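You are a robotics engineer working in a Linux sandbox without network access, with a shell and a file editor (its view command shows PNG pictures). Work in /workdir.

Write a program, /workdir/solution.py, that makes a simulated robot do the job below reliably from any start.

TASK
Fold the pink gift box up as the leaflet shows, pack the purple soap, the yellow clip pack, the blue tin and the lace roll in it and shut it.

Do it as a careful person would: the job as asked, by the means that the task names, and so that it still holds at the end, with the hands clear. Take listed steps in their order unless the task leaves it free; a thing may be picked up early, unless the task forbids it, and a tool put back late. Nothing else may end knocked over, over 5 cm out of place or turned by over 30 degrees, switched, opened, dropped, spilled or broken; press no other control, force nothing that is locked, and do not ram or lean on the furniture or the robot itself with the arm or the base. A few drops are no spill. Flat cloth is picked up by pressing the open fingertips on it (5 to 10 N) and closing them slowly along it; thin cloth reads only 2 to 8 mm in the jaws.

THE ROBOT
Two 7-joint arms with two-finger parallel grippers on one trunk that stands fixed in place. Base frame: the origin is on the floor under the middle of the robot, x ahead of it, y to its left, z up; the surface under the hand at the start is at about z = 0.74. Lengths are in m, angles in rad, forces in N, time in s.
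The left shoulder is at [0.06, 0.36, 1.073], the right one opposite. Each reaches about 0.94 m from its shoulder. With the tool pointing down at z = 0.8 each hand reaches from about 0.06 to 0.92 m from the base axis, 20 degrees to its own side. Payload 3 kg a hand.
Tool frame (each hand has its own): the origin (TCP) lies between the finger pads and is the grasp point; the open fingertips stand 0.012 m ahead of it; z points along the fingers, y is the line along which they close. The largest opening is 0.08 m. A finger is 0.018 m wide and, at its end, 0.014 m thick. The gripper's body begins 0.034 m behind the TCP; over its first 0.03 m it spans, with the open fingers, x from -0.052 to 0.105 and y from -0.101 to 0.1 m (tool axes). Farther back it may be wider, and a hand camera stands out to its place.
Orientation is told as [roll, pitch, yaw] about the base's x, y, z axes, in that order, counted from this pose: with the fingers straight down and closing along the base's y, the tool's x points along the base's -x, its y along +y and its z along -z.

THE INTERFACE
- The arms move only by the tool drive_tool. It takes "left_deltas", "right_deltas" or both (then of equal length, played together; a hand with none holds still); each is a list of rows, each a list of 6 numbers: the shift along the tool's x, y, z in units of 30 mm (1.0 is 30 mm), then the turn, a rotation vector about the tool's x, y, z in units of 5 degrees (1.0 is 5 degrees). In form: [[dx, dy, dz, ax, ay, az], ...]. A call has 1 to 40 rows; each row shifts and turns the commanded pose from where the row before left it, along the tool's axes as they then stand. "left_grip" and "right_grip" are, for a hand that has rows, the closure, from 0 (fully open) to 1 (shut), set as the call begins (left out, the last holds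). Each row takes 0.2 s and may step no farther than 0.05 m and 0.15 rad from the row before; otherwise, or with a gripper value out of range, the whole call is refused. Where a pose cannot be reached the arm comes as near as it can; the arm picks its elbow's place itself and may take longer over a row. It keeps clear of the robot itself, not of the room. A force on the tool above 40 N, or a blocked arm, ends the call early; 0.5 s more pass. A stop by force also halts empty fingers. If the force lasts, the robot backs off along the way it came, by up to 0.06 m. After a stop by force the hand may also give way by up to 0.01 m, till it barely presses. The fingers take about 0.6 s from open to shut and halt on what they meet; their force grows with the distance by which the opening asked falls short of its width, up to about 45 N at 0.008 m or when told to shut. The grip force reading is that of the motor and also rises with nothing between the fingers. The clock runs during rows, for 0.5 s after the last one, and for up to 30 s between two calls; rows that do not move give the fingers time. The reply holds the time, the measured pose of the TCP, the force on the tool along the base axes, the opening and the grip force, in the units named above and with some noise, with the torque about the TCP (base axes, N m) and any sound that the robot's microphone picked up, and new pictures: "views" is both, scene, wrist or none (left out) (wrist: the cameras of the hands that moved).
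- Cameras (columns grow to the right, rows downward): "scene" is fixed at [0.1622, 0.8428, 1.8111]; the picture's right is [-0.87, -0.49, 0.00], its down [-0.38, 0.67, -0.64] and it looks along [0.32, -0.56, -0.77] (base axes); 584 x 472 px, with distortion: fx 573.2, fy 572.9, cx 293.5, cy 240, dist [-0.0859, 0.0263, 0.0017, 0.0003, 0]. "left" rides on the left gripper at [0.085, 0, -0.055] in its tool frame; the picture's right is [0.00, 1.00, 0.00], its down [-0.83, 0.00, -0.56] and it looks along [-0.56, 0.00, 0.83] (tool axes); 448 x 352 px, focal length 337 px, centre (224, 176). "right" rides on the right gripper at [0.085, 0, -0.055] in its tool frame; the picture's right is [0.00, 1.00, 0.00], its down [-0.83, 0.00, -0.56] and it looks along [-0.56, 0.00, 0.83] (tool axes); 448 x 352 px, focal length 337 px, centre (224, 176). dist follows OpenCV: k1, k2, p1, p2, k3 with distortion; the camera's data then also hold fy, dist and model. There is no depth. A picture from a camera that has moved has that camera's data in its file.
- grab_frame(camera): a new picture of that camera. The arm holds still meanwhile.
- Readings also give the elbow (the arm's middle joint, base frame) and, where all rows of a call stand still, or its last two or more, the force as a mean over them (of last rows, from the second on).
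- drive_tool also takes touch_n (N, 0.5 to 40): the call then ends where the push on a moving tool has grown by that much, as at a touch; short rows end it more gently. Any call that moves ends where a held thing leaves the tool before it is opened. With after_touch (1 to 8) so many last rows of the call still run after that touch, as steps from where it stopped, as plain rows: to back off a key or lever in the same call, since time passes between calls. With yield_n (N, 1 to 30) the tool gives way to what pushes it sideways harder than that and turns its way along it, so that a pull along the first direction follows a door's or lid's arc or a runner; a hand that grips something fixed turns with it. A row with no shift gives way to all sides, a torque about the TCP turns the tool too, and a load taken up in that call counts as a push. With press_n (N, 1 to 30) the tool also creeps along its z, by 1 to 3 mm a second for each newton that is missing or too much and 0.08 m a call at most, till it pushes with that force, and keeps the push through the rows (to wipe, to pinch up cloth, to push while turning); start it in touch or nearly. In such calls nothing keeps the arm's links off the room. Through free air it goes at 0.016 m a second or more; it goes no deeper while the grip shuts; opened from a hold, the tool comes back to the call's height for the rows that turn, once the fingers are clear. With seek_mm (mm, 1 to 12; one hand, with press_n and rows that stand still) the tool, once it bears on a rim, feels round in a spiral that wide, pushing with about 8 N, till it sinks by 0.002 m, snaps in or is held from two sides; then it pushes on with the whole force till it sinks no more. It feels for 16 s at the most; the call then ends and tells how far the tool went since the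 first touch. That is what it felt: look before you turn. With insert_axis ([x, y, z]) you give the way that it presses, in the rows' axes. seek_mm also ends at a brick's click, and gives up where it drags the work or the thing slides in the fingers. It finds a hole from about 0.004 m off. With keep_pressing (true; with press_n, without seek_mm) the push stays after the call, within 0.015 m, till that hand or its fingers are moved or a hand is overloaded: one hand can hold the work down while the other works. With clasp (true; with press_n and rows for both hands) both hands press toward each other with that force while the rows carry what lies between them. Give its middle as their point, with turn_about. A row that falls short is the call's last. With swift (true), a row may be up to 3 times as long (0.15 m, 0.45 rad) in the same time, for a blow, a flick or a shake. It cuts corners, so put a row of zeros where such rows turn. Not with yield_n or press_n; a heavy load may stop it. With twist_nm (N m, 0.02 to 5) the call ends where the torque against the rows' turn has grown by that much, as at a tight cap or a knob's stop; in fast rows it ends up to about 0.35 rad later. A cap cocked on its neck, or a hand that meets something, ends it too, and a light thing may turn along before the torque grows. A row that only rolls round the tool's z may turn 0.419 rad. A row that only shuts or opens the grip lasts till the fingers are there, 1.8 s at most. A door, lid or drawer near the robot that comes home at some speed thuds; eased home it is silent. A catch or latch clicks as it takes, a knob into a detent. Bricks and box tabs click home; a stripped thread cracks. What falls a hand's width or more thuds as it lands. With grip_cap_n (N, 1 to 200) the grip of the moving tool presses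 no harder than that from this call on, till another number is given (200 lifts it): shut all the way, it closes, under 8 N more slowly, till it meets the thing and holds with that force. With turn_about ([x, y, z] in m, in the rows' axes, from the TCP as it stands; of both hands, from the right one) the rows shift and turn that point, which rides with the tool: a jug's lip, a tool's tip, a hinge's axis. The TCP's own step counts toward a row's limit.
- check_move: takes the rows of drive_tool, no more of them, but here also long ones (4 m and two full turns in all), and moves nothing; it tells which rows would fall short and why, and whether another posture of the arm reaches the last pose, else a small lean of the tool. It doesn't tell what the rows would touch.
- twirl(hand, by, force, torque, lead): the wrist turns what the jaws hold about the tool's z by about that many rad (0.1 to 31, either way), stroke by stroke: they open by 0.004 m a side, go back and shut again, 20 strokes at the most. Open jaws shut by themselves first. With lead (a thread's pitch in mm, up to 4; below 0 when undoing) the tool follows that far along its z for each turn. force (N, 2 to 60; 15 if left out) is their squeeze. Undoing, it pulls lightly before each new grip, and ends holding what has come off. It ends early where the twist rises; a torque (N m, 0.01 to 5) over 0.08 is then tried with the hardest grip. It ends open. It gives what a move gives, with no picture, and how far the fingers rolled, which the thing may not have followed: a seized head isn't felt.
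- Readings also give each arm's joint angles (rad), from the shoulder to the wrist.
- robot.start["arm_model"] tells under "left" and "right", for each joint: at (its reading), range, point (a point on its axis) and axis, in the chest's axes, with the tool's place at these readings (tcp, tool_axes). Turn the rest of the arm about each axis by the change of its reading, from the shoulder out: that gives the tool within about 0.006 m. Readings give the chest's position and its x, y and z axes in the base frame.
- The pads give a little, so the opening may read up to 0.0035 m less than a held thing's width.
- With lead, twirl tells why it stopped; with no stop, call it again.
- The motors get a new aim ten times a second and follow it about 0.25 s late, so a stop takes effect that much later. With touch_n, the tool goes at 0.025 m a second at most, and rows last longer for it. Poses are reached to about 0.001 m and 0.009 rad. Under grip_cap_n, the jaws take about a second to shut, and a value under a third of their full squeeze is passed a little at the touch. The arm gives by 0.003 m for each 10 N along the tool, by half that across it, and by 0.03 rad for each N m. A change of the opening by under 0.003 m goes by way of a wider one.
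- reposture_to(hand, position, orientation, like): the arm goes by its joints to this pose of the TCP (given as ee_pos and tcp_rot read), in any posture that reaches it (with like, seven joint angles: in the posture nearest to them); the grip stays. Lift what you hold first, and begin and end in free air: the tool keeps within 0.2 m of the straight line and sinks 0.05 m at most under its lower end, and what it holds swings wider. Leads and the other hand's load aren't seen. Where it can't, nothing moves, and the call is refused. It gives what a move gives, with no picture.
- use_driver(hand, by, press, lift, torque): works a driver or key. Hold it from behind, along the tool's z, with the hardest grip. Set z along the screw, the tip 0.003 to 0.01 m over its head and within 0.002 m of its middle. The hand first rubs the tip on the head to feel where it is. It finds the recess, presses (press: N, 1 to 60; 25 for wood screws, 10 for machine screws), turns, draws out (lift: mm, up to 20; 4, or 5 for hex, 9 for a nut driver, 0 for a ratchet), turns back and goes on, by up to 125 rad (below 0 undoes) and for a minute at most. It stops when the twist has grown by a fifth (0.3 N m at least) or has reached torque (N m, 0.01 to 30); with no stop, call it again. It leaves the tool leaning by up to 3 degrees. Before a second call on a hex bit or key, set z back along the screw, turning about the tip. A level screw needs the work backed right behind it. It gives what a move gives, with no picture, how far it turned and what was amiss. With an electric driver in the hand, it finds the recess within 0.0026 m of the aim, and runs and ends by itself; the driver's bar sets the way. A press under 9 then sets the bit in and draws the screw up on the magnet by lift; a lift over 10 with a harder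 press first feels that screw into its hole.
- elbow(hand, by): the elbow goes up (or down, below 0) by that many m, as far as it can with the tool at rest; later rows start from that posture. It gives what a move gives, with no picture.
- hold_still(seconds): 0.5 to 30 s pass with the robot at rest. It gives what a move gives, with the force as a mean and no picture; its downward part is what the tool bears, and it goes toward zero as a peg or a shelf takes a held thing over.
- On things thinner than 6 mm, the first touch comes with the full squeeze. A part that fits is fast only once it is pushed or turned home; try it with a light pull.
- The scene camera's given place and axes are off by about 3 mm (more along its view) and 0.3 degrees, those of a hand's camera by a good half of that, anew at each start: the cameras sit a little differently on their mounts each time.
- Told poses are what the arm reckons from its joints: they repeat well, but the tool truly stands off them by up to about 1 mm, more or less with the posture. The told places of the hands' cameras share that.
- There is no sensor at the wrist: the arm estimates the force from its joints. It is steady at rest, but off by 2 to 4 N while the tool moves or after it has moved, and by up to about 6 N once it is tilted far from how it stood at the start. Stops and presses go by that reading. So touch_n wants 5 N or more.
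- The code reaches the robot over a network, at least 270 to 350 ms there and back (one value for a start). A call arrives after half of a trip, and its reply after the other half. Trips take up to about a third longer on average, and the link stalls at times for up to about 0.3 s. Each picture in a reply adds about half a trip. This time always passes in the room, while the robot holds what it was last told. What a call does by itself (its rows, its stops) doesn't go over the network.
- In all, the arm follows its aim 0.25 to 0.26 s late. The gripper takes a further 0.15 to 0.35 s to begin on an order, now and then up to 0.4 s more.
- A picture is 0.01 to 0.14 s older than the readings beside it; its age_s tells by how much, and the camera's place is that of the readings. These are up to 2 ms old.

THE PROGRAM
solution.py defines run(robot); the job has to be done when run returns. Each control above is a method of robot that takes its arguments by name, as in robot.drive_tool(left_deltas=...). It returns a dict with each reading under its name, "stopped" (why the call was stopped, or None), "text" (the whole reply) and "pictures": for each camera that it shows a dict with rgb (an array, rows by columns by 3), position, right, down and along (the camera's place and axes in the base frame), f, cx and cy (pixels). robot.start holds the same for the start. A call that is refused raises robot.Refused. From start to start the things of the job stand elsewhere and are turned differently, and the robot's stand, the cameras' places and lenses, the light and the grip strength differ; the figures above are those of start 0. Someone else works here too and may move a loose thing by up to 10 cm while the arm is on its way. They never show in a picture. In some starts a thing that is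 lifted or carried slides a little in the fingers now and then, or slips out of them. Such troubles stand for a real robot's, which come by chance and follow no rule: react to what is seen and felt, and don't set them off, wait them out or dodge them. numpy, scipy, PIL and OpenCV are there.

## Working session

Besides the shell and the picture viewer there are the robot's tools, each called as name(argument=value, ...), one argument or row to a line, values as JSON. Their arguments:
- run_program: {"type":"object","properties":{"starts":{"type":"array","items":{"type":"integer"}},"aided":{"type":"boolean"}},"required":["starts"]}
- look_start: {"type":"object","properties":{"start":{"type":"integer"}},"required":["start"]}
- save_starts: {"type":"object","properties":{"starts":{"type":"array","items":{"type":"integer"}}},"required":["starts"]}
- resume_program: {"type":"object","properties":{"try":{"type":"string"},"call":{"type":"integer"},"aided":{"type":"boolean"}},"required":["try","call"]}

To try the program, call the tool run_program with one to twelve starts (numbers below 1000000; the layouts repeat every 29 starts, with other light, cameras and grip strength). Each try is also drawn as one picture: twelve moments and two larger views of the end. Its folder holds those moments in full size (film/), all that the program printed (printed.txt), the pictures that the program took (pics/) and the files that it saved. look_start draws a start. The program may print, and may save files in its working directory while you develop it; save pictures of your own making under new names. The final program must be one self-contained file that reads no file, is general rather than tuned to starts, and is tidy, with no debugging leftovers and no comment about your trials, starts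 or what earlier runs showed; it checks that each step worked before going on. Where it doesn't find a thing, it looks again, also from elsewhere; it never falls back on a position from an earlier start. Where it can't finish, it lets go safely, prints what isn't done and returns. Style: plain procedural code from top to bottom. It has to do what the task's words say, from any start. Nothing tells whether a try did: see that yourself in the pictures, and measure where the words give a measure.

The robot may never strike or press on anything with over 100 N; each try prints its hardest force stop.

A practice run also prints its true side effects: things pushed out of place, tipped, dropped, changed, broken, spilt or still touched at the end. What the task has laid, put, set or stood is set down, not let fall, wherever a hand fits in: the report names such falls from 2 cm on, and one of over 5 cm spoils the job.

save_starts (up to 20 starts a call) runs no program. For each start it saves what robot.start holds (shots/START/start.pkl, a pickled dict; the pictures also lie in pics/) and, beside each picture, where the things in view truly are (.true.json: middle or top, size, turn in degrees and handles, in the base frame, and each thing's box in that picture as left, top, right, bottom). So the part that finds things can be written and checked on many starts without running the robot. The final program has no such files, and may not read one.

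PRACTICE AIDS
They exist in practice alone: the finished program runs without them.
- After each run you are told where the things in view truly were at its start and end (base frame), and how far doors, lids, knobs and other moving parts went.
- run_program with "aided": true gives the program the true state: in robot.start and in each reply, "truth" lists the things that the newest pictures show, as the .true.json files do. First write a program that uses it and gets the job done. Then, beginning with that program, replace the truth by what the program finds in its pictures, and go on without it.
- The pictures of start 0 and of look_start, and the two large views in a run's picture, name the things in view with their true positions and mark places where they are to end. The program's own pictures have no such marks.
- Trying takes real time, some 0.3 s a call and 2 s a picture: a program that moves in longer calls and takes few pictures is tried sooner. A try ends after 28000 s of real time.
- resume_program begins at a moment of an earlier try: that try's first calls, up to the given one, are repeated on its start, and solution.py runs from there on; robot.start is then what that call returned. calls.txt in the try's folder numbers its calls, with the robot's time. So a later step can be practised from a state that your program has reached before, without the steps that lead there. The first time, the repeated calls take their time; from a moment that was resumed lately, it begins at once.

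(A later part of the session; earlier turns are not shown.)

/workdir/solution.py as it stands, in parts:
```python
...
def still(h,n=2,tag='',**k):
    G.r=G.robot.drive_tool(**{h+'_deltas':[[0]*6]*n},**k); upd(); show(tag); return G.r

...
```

```bash
cd /workdir; for f in e12.py e15.py e14.py e17.py; do echo "=== $f"; cat $f; done; cat last.sh; ls tmp; cat tmp/mont.py tmp/lay.py
```

```text
=== e12.py
def flat(K,hinge,Lp,k,amax,t=6):
    go(**{K:k(Lp+12,8)})
    go(**{K:k(Lp+6,-2.5)},step=0.004,hold=1)
    p,R=pose(G.r,K); z0=(p+R[:,2]*0.012-G.c)[2]*1000+0.4
    go(**{K:[k(Lp+6,z0),k(Lp-4,z0)]},step=0.002,hold=2,tag='preload')
    go(**{K:[k((Lp-4)*C(a),z0+0.87*(Lp-4)*S(a)) for a in range(4,45,4)]},hold=14);A()
    go(**{K:[k(Lp+2,0.5*Lp),k(Lp+6,1.5)]},step=0.01)
    r=Lp-9
    go(**{K:[k((Lp-1.5)*C(a),max(1.5,Lp*S(a)-11)) for a in range(15,91,5)]+[k(r*C(a)+1.5*S(a),1.5+r*S(a)-1.5*C(a)) for a in list(range(95,amax,5))+[amax]]})
    wait(t)
    go(**{K:[k(r*C(a)+1.5*S(a),1.5+r*S(a)-1.5*C(a)) for a in range(amax-10,95,-10)]+[k(12,r+2)]+([k(34,r+2)] if amax<140 else [])+[k(34 if amax<140 else 12,70)]});A()
def wing(s,K,H,amax,t):
    ky=180 if s>0 else 0; hy=180-ky
    k=lambda x,z: tip(s*(87.5+9+x),192,z,ky)
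    go(**{H:tip(-s*60,192,70,hy),K:k(60,70)},left_grip=0.95,right_grip=0.95)
    go(**{H:tip(-s*60,192,8,hy)})
    go(**{H:tip(-s*60,192,-4,hy)},step=0.004,hold=1)
    flat(K,87.5,40.5,k,amax,t)
    go(**{H:tip(-s*60,192,70,hy)})
def about(t,v,z,a):
    c=W(0,v,z); R=G.B@Rx(a)@G.B.T
    return c+R@(t[0]-c),R@t[1]
def flap(amax,t):
    h=lambda z: tip(0,152,z,90,-25,at=(9,0,12))
    k=lambda x,z: tip(45,238.4+9+x,z,270)
    go(left=tip(-150,140,110,45),right=tip(120,260,110,225))
    go(left=h(70),right=k(60,70),right_grip=0.95,left_grip=0.25)
    go(left=h(8),step=0.02);go(left=h(-5),step=0.004,hold=1)
    flat('right',238.4,41.6,k,amax,t)
    go(left=h(80));A();setbox()
def back(drag):
    h=lambda z: tip(-91.5,-30-(z-28)*0.7,z,90,-35)
    k=lambda z,du=0: tip(87.5+du,187+(z-22)*0.53,z,270,-28)
    go(left=h(80),right=k(80,12),right_grip=0.25,left_grip=0.5)
    go(left=h(28),right=k(22,12),step=0.02);go(left=h(28),right=k(22),left_grip=1,right_grip=1,hold=4);A()
    go(right=[about(k(22),66.6,1.5,a) for a in range(3,91,3)])
    wait(7);A()
    go(right=[about(k(22),66.6,1.5,a) for a in range(87,47,-3)])
    go(right=about(k(22,12),66.6,1.5,48),right_grip=0.25,hold=3)
    go(right=about(k(80,12),66.6,1.5,48));go(right=tip(200,100,220,270))
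    go(left=shift('left',(0,0,1)));go(left=shift('left',(0,drag,0)),step=0.01);go(left=shift('left',(0,0,-1)));grip('left',30)
    go(left=shift('left',(0,-30,60)));A();setbox()
def run(robot):
    init(robot);A(); setbox();G.quiet=1
    wing(1,'right','left',95,1);setbox()
    wing(-1,'left','right',95,1);setbox()
    flap(170,6)
    back(100)
=== e15.py
def down(x,y,z,yaw): 
    Q=rpy(0,0,yaw); return np.array([x,y,z])-Q[:,2]*0.012,Q
def pack(name,u,v,yaw,w,dy):
    t=G.T[name]; x,y,_=t['centre']; py=t['yaw']+dy
    go(right=down(x,y,0.87,py),right_grip=max(0,1-(w+20)/80))
    go(right=down(x,y,0.7565,py),step=0.02,hold=1)
    grip('right',0,n=5,grip_cap_n=15)
    go(right=down(x,y,0.87,py),step=0.03)
    go(right=[tip(u,v,130,yaw),tip(u,v,40,yaw)]);go(right=tip(u,v,11,yaw),step=0.008,hold=1,tag='set')
    grip('right',w+4,n=4)
    go(right=tip(u,v,70,yaw),step=0.02)
def push(u0,u1):
    go(right=tip(u0,3,70,180),right_grip=1-36/80);go(right=tip(u0,3,12,180),step=0.02)
    go(right=[tip(u1,3,12,180),tip(u0,3,12,180)],step=0.006);go(right=tip(u0,3,130,180));A(cam='right')
def run(robot):
    init(robot);A(); setbox();G.quiet=1
    go(left=tip(-300,-100,200,90),right=tip(230,0,150,180));A()
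    pack('yellow clip pack',34,3,90,40,-90);push(-5,30)
    pack('blue tin',-35,-22,90,48,-90);go(right=shift('right',(0,0,60)))
    pack('lace roll',-35,29,90,48,-90);push(10,-21)
    pack('purple soap',4,8,180,66,0);go(right=shift('right',(0,0,60)))
    still('right',grip_cap_n=200);go(right=tip(0,0,180,90));A(cam='right')
    for n in ('yellow clip pack','blue tin','lace roll','purple soap'): print(n,G.B.T@(np.array(G.T[n]['centre'])-G.c)*1000,G.T[n]['yaw'])
=== e14.py
def vs(s,psi,out,BW=90,sp=92,be=50,ga=10,o=34,up=0):
    e=np.array([0,C(psi),S(psi)]);n=np.array([0,-S(psi),C(psi)]);u=np.array([s,0,0.])
    h=np.array([0,66.6+49*C(BW),1.5+49*S(BW)])
    y=u*S(be)+n*C(be); z=(-u*C(be)+n*S(be))*C(ga)-e*S(ga)
    R=ori(y,z)
    if R[1,0]>0: R=ori(-y,z)
    P=h+e*sp+u*(89+out)+n*(o*C(be)-1.5-up)-y*o/2
    return tipR(*P,R,at=(9,0,12))
def run(robot):
    init(robot);A(); setbox();G.quiet=1
    K,H='right','left';PS=138
    go(right=tip(100,120,220,270),left=tip(-100,-100,150,90))
    h=lambda z: tip(0,-64,z,90,-40,at=(9,0,12))
    go(left=h(80),left_grip=1-50/80);go(left=h(56),step=0.01);go(left=h(49),step=0.003,hold=1)
    k=lambda v,z: tip(35,v+9,z,270)
    go(right=[k(215,200),k(215,82)],right_grip=0.95)
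    P=[k(66.6+174.5*C(a)+1.5*S(a),1.5+173*S(a)-np.interp(a,(43,90),(33,10))) for a in range(43,89,3)]
    q=lambda a,r: k(66.6+r*C(a)+1.5*S(a),50.5+r*S(a)-1.5*C(a))
    go(right=P+[q(a,np.interp(a,(90,180),(112,100))) for a in range(93,PS+1,3)],tag='pushed');A()
    go(left=h(60),step=0.003);A(cam='left');go(left=[tip(-60,-120,110,90,-20),tip(-200,-80,150,90)]);A()
    print(clear(q(PS,106),vs(-1,PS,22)))
    go(left=[vs(-1,PS,60,up=30),vs(-1,PS,22,up=8),vs(-1,PS,22)],left_grip=1-34/80);A()
    go(right=shift('right',(0,10,20)),step=0.005)
    go(right=[tip(200,60,200,180),tip(220,0,180,90),vs(1,PS,60,up=30),vs(1,PS,22,up=8),vs(1,PS,22)],right_grip=1-34/80);A()
    for out,p in ((10,135),(0,133),(-4,133)):
        go(left=vs(-1,p,out),right=vs(1,p,out),step=0.005,hold=1,tag='in');A()
    for a0,a1 in ((134,142),(142,150),(150,156)):
        r=range(a0+2,a1+1,2)
        go(left=[vs(-1,a,-4) for a in r],right=[vs(1,a,-4) for a in r],tag='dn');A()
=== e17.py
def vs(s,psi,out,BW=90,sp=92,be=50,ga=10,o=34,up=0):
    e=np.array([0,C(psi),S(psi)]);n=np.array([0,-S(psi),C(psi)]);u=np.array([s,0,0.])
    h=np.array([0,66.6+49*C(BW),1.5+49*S(BW)])
    y=u*S(be)+n*C(be); z=(-u*C(be)+n*S(be))*C(ga)-e*S(ga)
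    R=ori(y,z)
    if R[1,0]>0: R=ori(-y,z)
    P=h+e*sp+u*(89+out)+n*(o*C(be)-1.5-up)-y*o/2
    return tipR(*P,R,at=(9,0,12))
def run(robot):
    init(robot);A(); setbox([0.527,0.1],-102);G.quiet=1
    for h,s in (('left',-1),('right',1)): G.cmd[h]=vs(s,156,-4)
    r=range(158,165,2)
    go(left=[vs(-1,a,-2) for a in r],right=[vs(1,a,-2) for a in r],tag='dn');A()
    go(left=vs(-1,164,6),right=vs(1,164,6),step=0.004);A()
    go(left=vs(-1,164,12,up=10),right=vs(1,164,12,up=10),step=0.004);A()
    go(left=vs(-1,164,60,up=50),right=vs(1,164,60,up=50),step=0.01);A();wait(5);A();setbox()
    go(left=tip(-250,0,200,90),right=tip(100,0,200,90))
    go(right=tip(0,-25,130,90),right_grip=0.95)
    for z in (90,75,65,55,48):
        go(right=tip(0,-25,z,90),step=0.004,hold=2,tag='p');A(cam='right')
    wait(3)
    for z in (53,60,100):
        go(right=tip(0,-25,z,90),step=0.004,hold=2);A(cam='right')
    for i in range(3): wait(10);A(cam='right')
#!/bin/bash
d=$(ls -d runs/*_* | sort -V | tail -1); echo $d; cat $d/printed.txt | cut -c1-${1:-260}
c1.py
c2.py
geo.py
h.py
lay.py
m0.png
m1.png
mont.py
ortho.py
top.py
z.png
import sys,glob
from PIL import Image
# usage: mont.py run cam cols scale [idx...]
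run=sorted(glob.glob(f'/workdir/runs/{sys.argv[1]}*'))[-1]; cam=sys.argv[2]; cols=int(sys.argv[3]); sc=float(sys.argv[4])
fs=sorted(glob.glob(f'{run}/pics/*_{cam}.png')) if cam!='film' else sorted(glob.glob(f'{run}/film/*.png'))
if len(sys.argv)>5: fs=[fs[int(i)] for i in sys.argv[5:]]
ims=[Image.open(f) for f in fs]; w,h=[int(x*sc) for x in ims[0].size]
W=Image.new('RGB',(w*cols,h*((len(ims)+cols-1)//cols)))
for i,m in enumerate(ims): W.paste(m.resize((w,h),Image.LANCZOS),((i%cols)*w,(i//cols)*h))
W.save('/workdir/tmp/m1.png'); print([f.split('/')[-1] for f in fs])
import json,glob,numpy as np,pickle
def truth(i):
    T={}
    for f in glob.glob(f'shots/{i}/pics/*.true.json'):
        d=json.load(open(f))
        for t in (d if isinstance(d,list) else d['things']): T[t['name']]=t
    return T
if __name__=='__main__':
  for i in range(29):
    T=truth(i); b=T.get('pink gift box'); g=T.get('board of goods'); l=T.get('box leaflet')
    s=f"{i:2d} box {b['centre'][0]:.2f} {b['centre'][1]:.2f} {b['yaw']:5.0f}" if b else f'{i} none'
    if g:
        a=np.radians(g['yaw']);R=np.array([[np.cos(a),-np.sin(a)],[np.sin(a),np.cos(a)]])
        c=np.array([[x,y] for x in(-.085,.085) for y in(-.095,.095)])@R.T+g['centre'][:2]
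        s+=f" | board {g['centre'][0]:.2f} {g['centre'][1]:.2f} {g['yaw']:5.0f} x {c[:,0].min():.2f}..{c[:,0].max():.2f} ymax {c[:,1].max():.2f}"
    if l: s+=f" | leaflet {l['centre'][0]:.2f} {l['centre'][1]:.2f} {l['yaw']} foot {l['centre'][0]-.0965:.2f}"
    r=pickle.load(open(f'shots/{i}/start.pkl','rb'))
    s+=f" | chest {r['chest position'][2]:.3f}"
    print(s)
```

```bash
cd /workdir; python3 tmp/lay.py; ls runs | tr '\n' ' '; ls shots/2/pics; cat shots/2/pics/*left.true.json | head -c 3500; nproc; python3 -c "import scipy,cv2,numpy;print(scipy.__version__,cv2.__version__,numpy.__version__)"
```

```text
 0 box 0.49 0.18   -12 | board 0.68 -0.12   -89 x 0.58..0.78 ymax -0.04 | chest 1.073
 1 box 0.55 0.06   -19 | board 0.72 -0.26   -38 x 0.59..0.84 ymax -0.13 | chest 1.073
 2 box 0.53 0.09  -102 | board 0.68 -0.23    89 x 0.59..0.78 ymax -0.14 | chest 1.073
 3 box 0.55 0.09    32 | board 0.56 -0.32  -176 x 0.46..0.65 ymax -0.21 | leaflet 0.87 0.10 -88.0 foot 0.77 | chest 1.073
 4 box 0.57 0.20    85 | chest 1.073
 5 box 0.62 0.11   -26 | chest 1.073
 6 box 0.42 0.02   -61 | board 0.43 -0.29   -53 x 0.31..0.56 ymax -0.16 | leaflet 0.87 0.02 -93.0 foot 0.78 | chest 1.073
 7 box 0.58 0.21     1 | board 0.62 -0.10    61 x 0.49..0.74 ymax 0.02 | chest 1.073
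 8 box 0.42 0.19   -63 | board 0.50 -0.10   125 x 0.37..0.63 ymax 0.03 | chest 1.073
 9 box 0.55 0.18   119 | chest 1.073
10 box 0.47 0.23   -75 | board 0.51 -0.20  -132 x 0.38..0.63 ymax -0.07 | chest 1.073
11 box 0.51 0.13   -24 | board 0.41 -0.25    88 x 0.32..0.51 ymax -0.16 | chest 1.073
12 box 0.44 0.16   -88 | board 0.61 -0.13    55 x 0.48..0.74 ymax -0.00 | chest 1.073
13 box 0.50 0.16   -20 | board 0.60 -0.18    14 x 0.49..0.70 ymax -0.07 | chest 1.073
14 box 0.48 0.29    13 | chest 1.073
15 box 0.60 0.23   -49 | board 0.62 -0.05   -61 x 0.50..0.75 ymax 0.07 | chest 1.073
16 box 0.45 0.18   162 | board 0.57 -0.20   -87 x 0.47..0.67 ymax -0.11 | leaflet 0.91 0.14 -94.0 foot 0.81 | chest 1.073
17 box 0.63 0.22    13 | board 0.56 -0.20    45 x 0.43..0.69 ymax -0.07 | chest 1.073
18 box 0.62 0.09    82 | chest 1.073
19 box 0.41 0.10   -78 | chest 1.073
20 box 0.51 0.32    51 | board 0.47 -0.15  -161 x 0.36..0.58 ymax -0.03 | chest 1.073
21 box 0.61 0.08    28 | board 0.51 -0.26   102 x 0.40..0.62 ymax -0.16 | chest 1.073
22 box 0.64 0.16   -30 | board 0.60 -0.19   173 x 0.51..0.70 ymax -0.09 | chest 1.073
23 box 0.65 0.08    82 | board 0.53 -0.26   -99 x 0.42..0.63 ymax -0.16 | chest 1.073
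24 box 0.53 0.22   179 | chest 1.073
25 box 0.45 0.18   -32 | board 0.50 -0.13   -46 x 0.37..0.63 ymax -0.01 | chest 1.073
26 box 0.52 0.23    -6 | board 0.50 -0.14  -121 x 0.37..0.62 ymax -0.02 | chest 1.073
27 box 0.52 0.24   -86 | board 0.52 -0.11    15 x 0.42..0.63 ymax 0.00 | chest 1.073
28 box 0.47 0.17   -99 | chest 1.073
002_start1 004_start0 005_start0 006_start0 007_start2 008_start2 009_start2 010_start2 011_start2 012_start2 013_start2 014_start2 015_start2 016_start2 017_start2 018_start2 019_start2 020_start2 021_start2 022_start2 023_start2 024_start2 025_start2 026_start2 027_start2 028_start2 029_start2 030_start2 031_start2 032_start2 033_start2 034_start2 035_start2 036_start2 037_start2 038_start2 039_start2 040_start2 041_start2 042_start2 043_start2 044_start2 045_start2 046_start2 047_start2 048_start2 049_start2 050_start2 051_start2 052_start2 053_start2 054_start2 055_start2 000_left.json
000_left.png
000_left.true.json
000_right.json
000_right.png
000_right.true.json
000_scene.json
000_scene.png
000_scene.true.json
{"time_s": 0.0, "things": [{"name": "pink gift box", "centre": [0.531, 0.086, 0.741], "size": [0.183, 0.133, 0.003], "yaw": -102.0, "tilt": 0, "foot_top_z": [0.74, 0.743], "box": [179, 0, 232, 12]}, {"name": "purple soap", "centre": [0.638, -0.267, 0.757], "size": [0.044, 0.066, 0.018], "yaw": 89.0, "tilt": 0, "foot_top_z": [0.748, 0.766]}, {"name": "pink gift box inside", "top": [0.533, 0.085, 0.743], "size": [0.156, 0.096], "yaw": -102.0}, {"name": "yellow clip pack", "centre": [0.64, -0.183, 0.756], "size": [0.04, 0.07, 0.017], "yaw": 89.0, "tilt": 0, "foot_top_z": [0.748, 0.765]}, {"name": "blue tin", "centre": [0.731, -0.184, 0.757], "size": [0.048, 0.048, 0.018], "yaw": 89.0, "tilt": 0, "foot_top_z": [0.748, 0.766]}, {"name": "lace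 roll", "centre": [0.729, -0.268, 0.757], "size": [0.048, 0.048, 0.018], "yaw": 89.0, "tilt": 0, "foot_top_z": [0.748, 0.766]}, {"name": "pink gift box left back ear", "centre": [0.644, 0.18, 0.741], "handles": [[0.662, 0.166, 0.741]], "moves": "turns", "axis": [-0.21, -0.98, 0.0], "pivot": [0.617, 0.187, 0.741], "now": 0.0, "shut_open": [90.0, 0.0], "box": [222, 10, 274, 70]}, {"name": "pink gift box left lid wing", "centre": [0.729, 0.151, 0.741], "handles": [[0.743, 0.163, 0.741]], "moves": "turns", "axis": [0.98, -0.21, 0.0], "pivot": [0.723, 0.134, 0.741], "now": 0.0, "shut_open": [90.0, 0.0], "box": [200, 64, 241, 148]}, {"name": "pink gift box back wall", "centre": [0.62, 0.067, 0.741], "moves": "turns", "axis": [-0.21, -0.98, 0.0], "pivot": [0.596, 0.072, 0.741], "now": -0.0, "shut_open": [90.0, 0.0], "box": [49, 0, 230, 60]}, {"name": "pink gift box left side", "centre": [0.555, 0.199, 0.741], "moves": "turns", "axis": [0.98, -0.21, 0.0], "pivot": [0.55, 0.175, 0.741], "now": 0.0, "shut_open": [90.0, 0.0], "box": [230, 0, 281, 20]}, {"name": "pink gift box lid", "centre": [0.704, 0.049, 0.741], "moves": "turns", "axis": [-0.21, -0.98, 0.0], "pivot": [0.644, 0.062, 0.741], "now": -0.0, "shut_open": [90.0, 0.0], "box": [55, 24, 217, 152]}, {"name": "board of goods", "centre": [0.682, -0.226, 0.744], "size": [0.17, 0.19, 0.008], "yaw": 89.0, "tilt": 0, "foot_top_z": [0.74, 0.748]}, {"name": "pink gift box right side", "centre": [0.507, -0.028, 0.741], "moves": "turns", "axis": [-0.98, 0.21, 0.0], "pivot": [0.512, -0.004, 0.741], "now": 0.0, "shut_open": [90.0, 0.0]}, {"name": "pink gift box lid flap", "centre": [0.784, 0.032, 0.741], "handles": [[0.797, 0.029, 0.741]], "moves": "turns", "axis": [-0.21, -0.98, 0.0], "pivot": [0.764, 0.036, 0.741], "now": 0.0, "shut_open":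 [90.0, 0.0], "box": [66, 128, 195, 175]}, {"name": "pink gift box left front ear", "centre": [0.465, 0.218, 0.741], "handles": [[0.44, 0.213, 0.741]], "moves": "turns", "axis": [0.21, 0.98, 0.0], "pivot": [0.493, 0.213, 0.741], "now": -0.0, "shut_open": [90.0, 0.0]}, {"name": "pink gift box right back ear", "centre": [0.596, -0.047, 0.741], "handles": [[0.617, -0.047, 0.741]], "moves": "turns", "axis": [-0.21, -0.98, 0.0], "pivot": [0.569, -0.042, 0.741], "now": 0.0, "shut_open": [90.0, 0.0], "box": [4, 0, 49, 26]}]}2
1.16.1 4.12.0 2.3.5
```

View /workdir/start0/pics/000_scene.png

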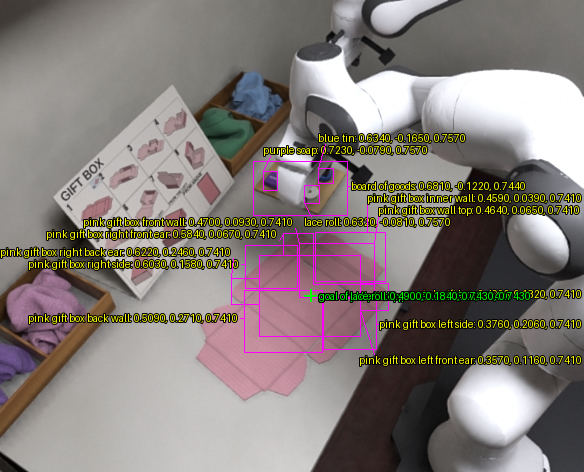

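View /workdir/tmp/m0.png

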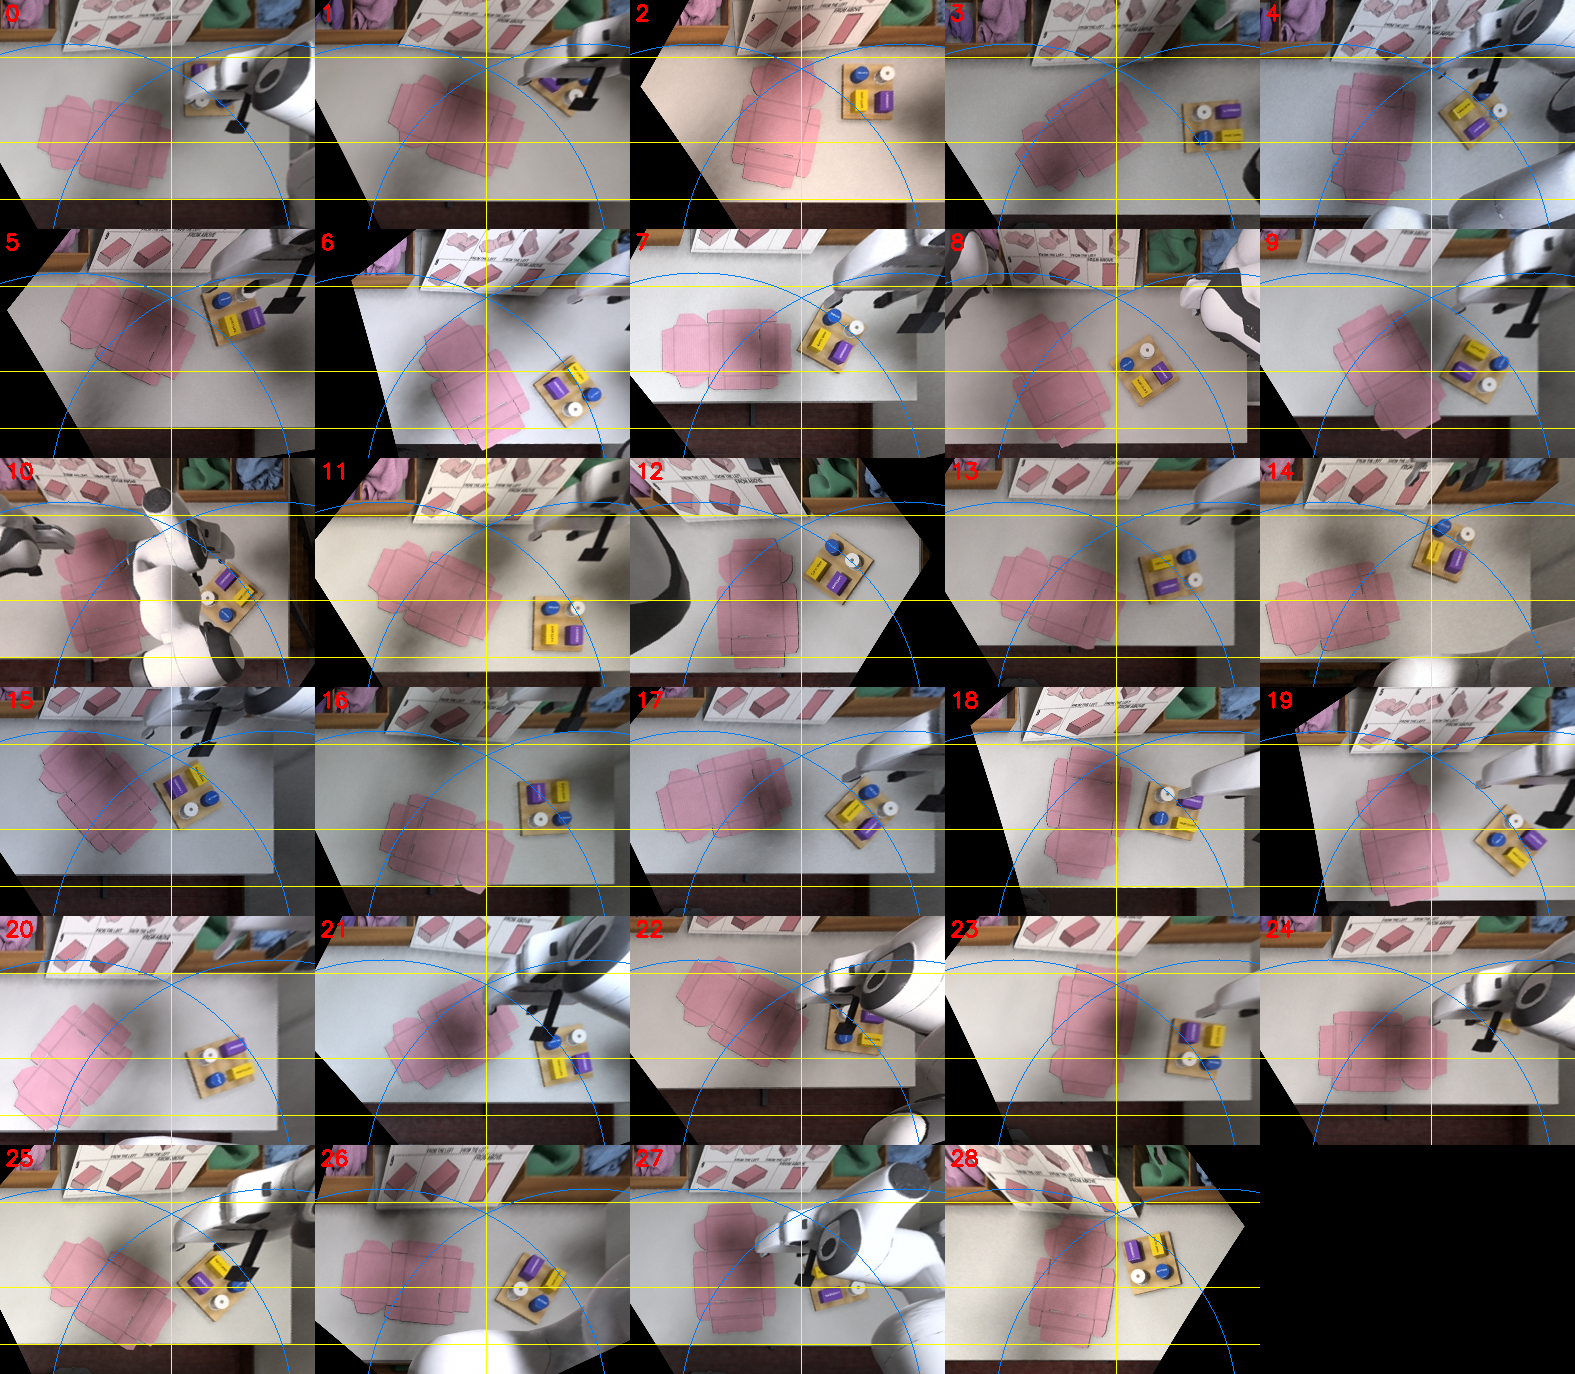

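```bash
cd /workdir; mkdir -p old src; mv e*.py old/
cat > src/p1.py <<'E'
"""Fold the pink gift box, pack the four goods in it and shut it.

Lengths are in mm and angles in degrees. Poses are 4 x 4 matrices. The box frame has its origin
on the table under the middle of the base, u along the front wall, v toward the lid and z up.
Card springs back, so each crease is set by folding it too far and holding it there.
"""
from types import SimpleNamespace

import cv2
import numpy as np
from scipy.spatial.transform import Rotation

HANDS = ("left", "right")
SIDE_OF = {"left": 1, "right": -1}
TABLE_Z = 740.0
TABLE_DEPTH = 505.0     # from the table's front edge to the leaflet and the trays
SAFE_Z = 190.0          # fingertips this high over the table pass over everything
NEARLY_SHUT = 4.0

state = SimpleNamespace()


class Trouble(Exception):
    """A move or a look did not go as it should."""


# ---------------------------------------------------------------- geometry

def sin(angle):
    return np.sin(np.radians(angle))


def cos(angle):
    return np.cos(np.radians(angle))


def wrap(angle):
    return (angle + 180) % 360 - 180


def frame(position=(0, 0, 0), turn=(0, 0, 0)):
    """A pose from a position and a rotation vector."""
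    pose = np.eye(4)
    pose[:3, :3] = cv2.Rodrigues(np.radians(np.array(turn, float)))[0]
    pose[:3, 3] = position
    return pose


def on_table(x, y, yaw):
    return frame((x, y, TABLE_Z), (0, 0, yaw))


def turned_about(point, turn):
    return frame(point, turn) @ frame(-np.array(point, float))


def apply(pose, points):
    return np.asarray(points, float) @ pose[:3, :3].T + pose[:3, 3]


def turn_of(pose):
    return Rotation.from_matrix(pose[:3, :3]).as_rotvec(degrees=True)


def tip(u, v, z, yaw=0, pitch=0, roll=0, at=(0, 0)):
    """The tool pose that puts the point `at` of the fingertips' plane at (u, v, z)."""
    pose = frame((u, v, z))
    lean = Rotation.from_euler("xyz", [roll, pitch, yaw], degrees=True)
    pose[:3, :3] = lean.as_matrix() @ np.diag([-1.0, 1.0, -1.0])
    return pose @ frame((-at[0], -at[1], -12))


def mirrored(pose, s):
    """The same tool pose on the box's other side, if s is -1."""
    return np.diag([s, 1, 1, 1]) @ pose @ np.diag([1, s, 1, 1])


def fingertip(pose):
    return pose[..., :3, 3] + 12 * pose[..., :3, 2]


def heading(hand, pose):
    """The tool's yaw, counted the way round that the wrist can take."""
    x, z = pose[..., :3, 0], pose[..., :3, 2]
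    level = x[..., :2] + z[..., :2] * x[..., 2:] / (1 - z[..., 2:])
    yaw = np.degrees(np.arctan2(-level[..., 1], -level[..., 0]))
    return easy_heading(hand, pose) + wrap(yaw - easy_heading(hand, pose))


def easy_heading(hand, pose):
    """The yaw at which the last joint is in the middle of its range."""
    arm = pose[..., :3, 3] - 210 * pose[..., :3, 2] - shoulder(hand)
    return np.degrees(np.arctan2(arm[..., 1], arm[..., 0])) - 45 * SIDE_OF[hand]


def shoulder(hand):
    return np.array([60.0, 360.0 * SIDE_OF[hand], 1073.0])


# ---------------------------------------------------------------- moving the hands

def tool_pose(hand):
    roll, pitch, yaw = np.degrees(state.reply[hand + "_tcp_rot"])
    pose = tip(0, 0, 0, yaw, pitch, roll)
    pose[:3, 3] = np.array(state.reply[hand + "_ee_pos"]) * 1000
    return pose


def opening(hand):
    return state.reply[hand + "_opening"] * 1000


def rows_needed(hand, start, end, step):
    swing = heading(hand, end) - heading(hand, start)
    lean = turn_of(np.linalg.inv(start) @ frame(turn=(0, 0, -swing)) @ end)
    way = np.linalg.norm(end[:3, 3] - start[:3, 3])
    return int(np.ceil(max(way / step, (abs(swing) + np.linalg.norm(lean)) / 7.8, 1) - 1e-6))


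def poses_between(hand, start, end, count):
    swing = heading(hand, end) - heading(hand, start)
    lean = turn_of(np.linalg.inv(start) @ frame(turn=(0, 0, -swing)) @ end)
    poses = []
    for part in np.linspace(0, 1, count + 1)[1:]:
        pose = frame(turn=(0, 0, swing * part)) @ start @ frame(turn=lean * part)
        pose[:3, 3] = start[:3, 3] + part * (end[:3, 3] - start[:3, 3])
        poses.append(pose)
    return poses


def drive(paths, step=40, rest=0, openings=None, pictures=False, **options):
    """Lead hands together through poses of the base frame; a hand with [] only holds still."""
    paths = {hand: way if isinstance(way, list) else [way] for hand, way in paths.items()}
    tracks = {hand: [state.aim[hand]] for hand in paths}
    for index in range(max(len(way) for way in paths.values())):
        ends = {hand: way[index] if index < len(way) else tracks[hand][-1] for hand, way in paths.items()}
        count = max(rows_needed(hand, tracks[hand][-1], ends[hand], step) for hand in paths)
        for hand in paths:
            tracks[hand] += poses_between(hand, tracks[hand][-1], ends[hand], count)
    rows = {}
    for hand, track in tracks.items():
        steps = [np.linalg.inv(a) @ b for a, b in zip(track, track[1:])]
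        rows[hand] = [[*(one[:3, 3] / 30), *(turn_of(one) / 5)] for one in steps] + [[0.0] * 6] * rest
    for hand, width in (openings or {}).items():
        options[hand + "_grip"] = float(np.clip(1 - width / 80, 0, 1))
    total = max(len(one) for one in rows.values())
    for first in range(0, total, 40):
        chunk = {hand + "_deltas": np.array(one[first:first + 40]).tolist() for hand, one in rows.items()}
        views = "wrist" if pictures and first + 40 >= total else "none"
        try:
            state.reply = state.robot.drive_tool(views=views, **chunk, **options)
        except state.robot.Refused as refusal:
            raise Trouble(f"a move was refused: {refusal}")
        state.clicks += sum(line.count("click") for line in state.reply["text"].splitlines() if "heard" in line)
        trouble = state.reply["stopped"]
        for hand, track in tracks.items():
            state.aim[hand] = track[min(first + 40, len(track) - 1)]
            miss = np.linalg.inv(state.aim[hand]) @ tool_pose(hand)
            if np.linalg.norm(miss[:3, 3]) > 16 or np.linalg.norm(turn_of(miss)) > 5:
                trouble = trouble or f"the {hand} arm fell short"
        if trouble:
            state.aim.update({hand: tool_pose(hand) for hand in paths})
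            raise Trouble(trouble)


def box_frame():
    return on_table(*state.place)


def move(paths, **options):
    """Like drive, with poses of the box frame."""
    box = box_frame()
    drive({hand: [box @ pose for pose in way] if isinstance(way, list) else box @ way
           for hand, way in paths.items()}, **options)


def set_openings(openings, rest=3, **options):
    drive({hand: [] for hand in openings}, rest=rest, openings=openings, **options)


def wait(seconds):
    state.reply = state.robot.hold_still(seconds=seconds)


def raised(pose):
    return frame((0, 0, max(0, TABLE_Z + SAFE_Z - fingertip(pose)[2]))) @ pose


def spread(poses):
    """Both hands' poses, drawn apart along y till each can turn freely."""
    def outmost(hand):
        wrist = poses[hand][:3, 3] - 150 * poses[hand][:3, 2]
        return min(SIDE_OF[hand] * poses[hand][1, 3], SIDE_OF[hand] * wrist[1])
    lack = max(0, 290 - outmost("left") - outmost("right"))
    return {hand: frame((0, SIDE_OF[hand] * lack / 2, 0)) @ poses[hand] for hand in HANDS}


def travel(targets, **options):
    """Take both hands up, apart, across and down to these poses of the base frame."""
    here = {hand: raised(state.aim[hand]) for hand in HANDS}
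    there = {hand: raised(targets[hand]) for hand in HANDS}
    stages = [here, spread(here), spread(there), there, targets]
    drive({hand: [stage[hand] for stage in stages] for hand in HANDS}, step=45, **options)
E
cat > src/gather.py <<'E'


import pickle
def run(robot):
    state.robot=robot; state.reply=robot.start; state.clicks=0
    state.aim={h:tool_pose(h) for h in HANDS}
    out=[]
    def shot(t,**k):
        travel(t,rest=2,pictures=True,**k)
        for h in HANDS:
            m=np.linalg.inv(state.aim[h])@tool_pose(h); print(h[0],np.round(m[:3,3],1),np.round(turn_of(m),2),end=' ')
        print(round(state.reply['time'],1))
        out.append({k:v for k,v in state.reply.items()})
    shot({'left':tip(540,480,1140,-90),'right':tip(540,-300,1090,90,12)})
    T={}
    for r in (robot.start,state.reply):
        tr=r['truth']; tr=tr['things'] if isinstance(tr,dict) else tr
        T.update({t['name']:t for t in tr})
    b=T['pink gift box']; c=apply(on_table(b['centre'][0]*1000,b['centre'][1]*1000,b['yaw']),(0,50,0))
    x=np.clip(c[0],430,600)
    shot({'left':tip(x,c[1]+170,960,-90),'right':tip(x,c[1]-170,960,90)})
    shot({'left':tip(x-60,c[1]+150,990,0),'right':tip(x-60,c[1]-150,990,0)})
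    pickle.dump(out,open('views.pkl','wb'))
E
cat src/p1.py src/gather.py > solution.py
```

```text
(no output)
```

run_program(
  starts=[15,6],
  aided=true,
)

```text
start 15: the program ran to its end; ended at 14 s after 3 calls; force stops 0; side effects: none; picture: runs/056_start15/film.png
truly, at the start (base frame, m): pink gift box middle [0.602, 0.225, 0.741], turned -49.0 degrees; purple soap middle [0.64, 0.004, 0.757], turned -61.0 degrees; pink gift box inside top [0.603, 0.226, 0.743], turned -49.0 degrees; yellow clip pack middle [0.681, -0.07, 0.756], turned -61.0 degrees; blue tin middle [0.601, -0.114, 0.757], turned -61.0 degrees; lace roll middle [0.561, -0.04, 0.757], turned -61.0 degrees; board of goods middle [0.623, -0.054, 0.744], turned -61.0 degrees; pink gift box left back ear middle [0.594, 0.372, 0.741], turned to 0.0 degrees (shut 90.0, open 0.0); pink gift box left side middle [0.525, 0.313, 0.741], turned to 0.0 degrees (shut 90.0, open 0.0); pink gift box back wall middle [0.671, 0.285, 0.741], turned to -0.0 degrees (shut 90.0, open 0.0); pink gift box left lid wing middle [0.669, 0.422, 0.741], turned to 0.0 degrees (shut 90.0, open 0.0); pink gift box lid middle [0.735, 0.341, 0.741], turned to -0.0 degrees (shut 90.0, open 0.0); pink gift box left front ear middle [0.456, 0.252, 0.741], turned to -0.0 degrees (shut 90.0, open 0.0); pink gift box front wall middle [0.533, 0.165, 0.741], turned to -0.0 degrees (shut 90.0, open 0.0); pink gift box right back ear middle [0.746, 0.197, 0.741], turned to 0.0 degrees (shut 90.0, open 0.0); pink gift box wall top middle [0.512, 0.147, 0.741], turned to -0.0 degrees (shut 90.0, open 0.0)
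truly, at the end (base frame, m): pink gift box middle [0.602, 0.225, 0.741], turned -49.0 degrees; purple soap middle [0.64, 0.004, 0.757], turned -61.0 degrees; pink gift box inside top [0.603, 0.226, 0.743], turned -49.0 degrees; yellow clip pack middle [0.681, -0.07, 0.756], turned -61.0 degrees; blue tin middle [0.601, -0.114, 0.757], turned -61.0 degrees; lace roll middle [0.561, -0.04, 0.757], turned -61.0 degrees; pink gift box wall top middle [0.512, 0.147, 0.741], turned to -0.0 degrees (shut 90.0, open 0.0); pink gift box inner wall middle [0.491, 0.129, 0.741], turned to -0.0 degrees (shut 90.0, open 0.0); pink gift box front wall middle [0.533, 0.165, 0.741], turned to -0.0 degrees (shut 90.0, open 0.0); pink gift box left back ear middle [0.594, 0.372, 0.741], turned to 0.0 degrees (shut 90.0, open 0.0); pink gift box right front ear middle [0.608, 0.077, 0.741], turned to -0.0 degrees (shut 90.0, open 0.0); pink gift box left side middle [0.525, 0.313, 0.741], turned to 0.0 degrees (shut 90.0, open 0.0); pink gift box left lid wing middle [0.669, 0.422, 0.741], turned to 0.0 degrees (shut 90.0, open 0.0); pink gift box right side middle [0.678, 0.137, 0.741], turned to 0.0 degrees (shut 90.0, open 0.0); pink gift box left front ear middle [0.456, 0.252, 0.741], turned to -0.0 degrees (shut 90.0, open 0.0); board of goods middle [0.623, -0.054, 0.744], turned -61.0 degrees
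truly, parts that move: pink gift box left back ear turns from 90 (shut) to 0 (open) degrees: 0 at the start, 0 to 0 on the way, 0 at the end; pink gift box left side turns from 90 (shut) to 0 (open) degrees: 0 at the start, 0 to 0 on the way, 0 at the end; pink gift box back wall turns from 90 (shut) to 0 (open) degrees: -0 at the start, -0 to -0 on the way, -0 at the end; pink gift box left lid wing turns from 90 (shut) to 0 (open) degrees: 0 at the start, 0 to 0 on the way, 0 at the end; pink gift box lid turns from 90 (shut) to 0 (open) degrees: -0 at the start, -0 to -0 on the way, -0 at the end; pink gift box left front ear turns from 90 (shut) to 0 (open) degrees: -0 at the start, -0 to -0 on the way, -0 at the end; pink gift box front wall turns from 90 (shut) to 0 (open) degrees: -0 at the start, -0 to -0 on the way, -0 at the end; pink gift box right back ear turns from 90 (shut) to 0 (open) degrees: 0 at the start, 0 to 0 on the way, 0 at the end
l [ 0.1  0.7 -0.1] [-0.11 -0.    0.01] r [ 0.4 -0.3  0.4] [-0.05  0.26  0.21] 4.7
l [ 0.5  0.5 -0.2] [-0.11 -0.    0.01] r [ 0.  -0.4  0.3] [0.11 0.   0.27] 9.1
l [0.3 0.2 0.1] [-0.  0. -0.] r [0.  0.2 0.3] [-0.    0.29  0.  ] 13.8

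start 6: the program ran to its end; ended at 14 s after 3 calls; force stops 0; side effects: none; picture: runs/056_start6/film.png
truly, at the start (base frame, m): pink gift box middle [0.417, 0.019, 0.741], turned -61.0 degrees; purple soap middle [0.442, -0.229, 0.757], turned -53.0 degrees; pink gift box inside top [0.418, 0.02, 0.743], turned -61.0 degrees; yellow clip pack middle [0.493, -0.296, 0.756], turned -53.0 degrees; blue tin middle [0.42, -0.351, 0.757], turned -53.0 degrees; lace roll middle [0.369, -0.283, 0.757], turned -53.0 degrees; pink gift box right back ear middle [0.552, -0.039, 0.741], turned to 0.0 degrees (shut 90.0, open 0.0); pink gift box right lid wing middle [0.625, 0.013, 0.741], turned to 0.0 degrees (shut 90.0, open 0.0); board of goods middle [0.433, -0.288, 0.744], turned -53.0 degrees; pink gift box right side middle [0.472, -0.083, 0.741], turned to 0.0 degrees (shut 90.0, open 0.0); pink gift box lid middle [0.572, 0.104, 0.741], turned to -0.0 degrees (shut 90.0, open 0.0); pink gift box back wall middle [0.497, 0.063, 0.741], turned to -0.0 degrees (shut 90.0, open 0.0); box leaflet middle [0.873, 0.019, 0.873], turned -93.0 degrees; pink gift box lid flap middle [0.644, 0.143, 0.741], turned to 0.0 degrees (shut 90.0, open 0.0); pink gift box right front ear middle [0.391, -0.127, 0.741], turned to -0.0 degrees (shut 90.0, open 0.0); pink gift box left lid wing middle [0.525, 0.198, 0.741], turned to 0.0 degrees (shut 90.0, open 0.0)
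truly, at the end (base frame, m): pink gift box middle [0.417, 0.019, 0.741], turned -61.0 degrees; purple soap middle [0.442, -0.229, 0.757], turned -53.0 degrees; pink gift box inside top [0.418, 0.02, 0.743], turned -61.0 degrees; yellow clip pack middle [0.493, -0.296, 0.756], turned -53.0 degrees; lace roll middle [0.369, -0.283, 0.757], turned -53.0 degrees; pink gift box right front ear middle [0.391, -0.127, 0.741], turned to -0.0 degrees (shut 90.0, open 0.0); pink gift box left back ear middle [0.441, 0.165, 0.741], turned to 0.0 degrees (shut 90.0, open 0.0); pink gift box right side middle [0.472, -0.083, 0.741], turned to 0.0 degrees (shut 90.0, open 0.0); pink gift box left side middle [0.361, 0.121, 0.741], turned to 0.0 degrees (shut 90.0, open 0.0); pink gift box front wall middle [0.337, -0.024, 0.741], turned to -0.0 degrees (shut 90.0, open 0.0); pink gift box wall top middle [0.312, -0.038, 0.741], turned to -0.0 degrees (shut 90.0, open 0.0); pink gift box left lid wing middle [0.525, 0.198, 0.741], turned to 0.0 degrees (shut 90.0, open 0.0); pink gift box inner wall middle [0.288, -0.051, 0.741], turned to -0.0 degrees (shut 90.0, open 0.0); pink gift box back wall middle [0.497, 0.063, 0.741], turned to -0.0 degrees (shut 90.0, open 0.0); pink gift box right back ear middle [0.552, -0.039, 0.741], turned to 0.0 degrees (shut 90.0, open 0.0); pink gift box left front ear middle [0.28, 0.077, 0.741], turned to -0.0 degrees (shut 90.0, open 0.0)
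truly, parts that move: pink gift box right back ear turns from 90 (shut) to 0 (open) degrees: 0 at the start, 0 to 0 on the way, 0 at the end; pink gift box right lid wing turns from 90 (shut) to 0 (open) degrees: 0 at the start, 0 to 0 on the way, 0 at the end; pink gift box right side turns from 90 (shut) to 0 (open) degrees: 0 at the start, 0 to 0 on the way, 0 at the end; pink gift box lid turns from 90 (shut) to 0 (open) degrees: -0 at the start, -0 to -0 on the way, -0 at the end; pink gift box back wall turns from 90 (shut) to 0 (open) degrees: -0 at the start, -0 to -0 on the way, -0 at the end; pink gift box lid flap turns from 90 (shut) to 0 (open) degrees: 0 at the start, 0 to 0 on the way, 0 at the end; pink gift box right front ear turns from 90 (shut) to 0 (open) degrees: -0 at the start, -0 to -0 on the way, -0 at the end; pink gift box left lid wing turns from 90 (shut) to 0 (open) degrees: 0 at the start, 0 to 0 on the way, 0 at the end
l [-0.3  0.4 -0.8] [ 0.    0.23 -0.1 ] r [-0.1  0.2  0.3] [ 0.09 -0.08  0.1 ] 4.7
l [ 0.1 -0.3 -0.8] [ 0.    0.23 -0.1 ] r [ 0.1 -0.2 -0.1] [0.11 0.11 0.33] 8.7
l [ 0.   0.2 -0.4] [-0.   -0.    0.23] r [ 0.3 -0.3  0. ] [ 0.    0.11 -0.11] 13.4
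```

```bash
cd /workdir; cat > tmp/pk.py <<'E'
import sys,pickle,glob,numpy as np,cv2
ims=[]
for r in sys.argv[1:]:
    for rep in pickle.load(open(f'runs/{r}/views.pkl','rb')):
        for h in ('left','right'): ims.append(rep['pictures'][h]['rgb'])
print({k:(v if k!='rgb' else v.shape) for k,v in rep['pictures']['left'].items()})
print(rep['text'][:1500])
cols=4
while len(ims)%cols: ims.append(ims[0]*0)
cv2.imwrite('tmp/m1.png',np.vstack([np.hstack(ims[i:i+cols]) for i in range(0,len(ims),cols)])[:,:,::-1])
E
ls runs/056_start15; python3 tmp/pk.py 056_start15 056_start6
```

```text
calls.txt
film
film.png
pics
printed.txt
solution.py
views.pkl
{'position': array([0.3163, 0.1937, 1.0575]), 'right': array([0.0034, 1.    , 0.0019]), 'down': array([ 0.8273, -0.0039,  0.5616]), 'along': array([ 5.616e-01, -3.000e-04, -8.274e-01]), 'f': 337.3, 'cx': 224.0, 'cy': 176.0, 'age_s': 0.051, 'rgb': (352, 448, 3)}
time: 13.4
left_ee_pos: [0.4007, 0.1934, 1.0024]
left_tcp_rot: [0.0, 0.0, -0.004]
left_wrist_force: [1.2, -1.3, 1.1]
left_mean force: [1.1, -1.51, 1.03]
left_ft_torque: [0.1, 0.09, 0.09]
left_opening: 0.0801
left_grasp_force: 0.0
left_joint angles: [0.141, -0.445, 0.321, 2.697, 0.176, 0.878, 0.316]
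left_elbow: [-0.008, 0.344, 1.3919]
right_ee_pos: [0.4004, -0.1071, 1.002]
right_tcp_rot: [0.0, 0.002, 0.002]
right_wrist_force: [0.5, 0.1, 1.7]
right_mean force: [0.96, 0.74, 1.56]
right_ft_torque: [0.01, 0.05, 0.02]
right_opening: 0.0801
right_grasp_force: 0.1
right_joint angles: [0.208, -0.304, 0.429, 2.562, 0.166, 0.866, 0.511]
right_elbow: [0.031, -0.3312, 1.397]
left joints allow a turn about the tool's z of: [4.887, -2.443]
right joints allow a turn about the tool's z of: [2.094, -4.363]
chest position: [0.0, 0.0002, 1.0731]
chest axes: [[1.0, 0.0, 0.0], [0.0, 1.0, 0.0], [0.0, 0.0, 1.0]]
```

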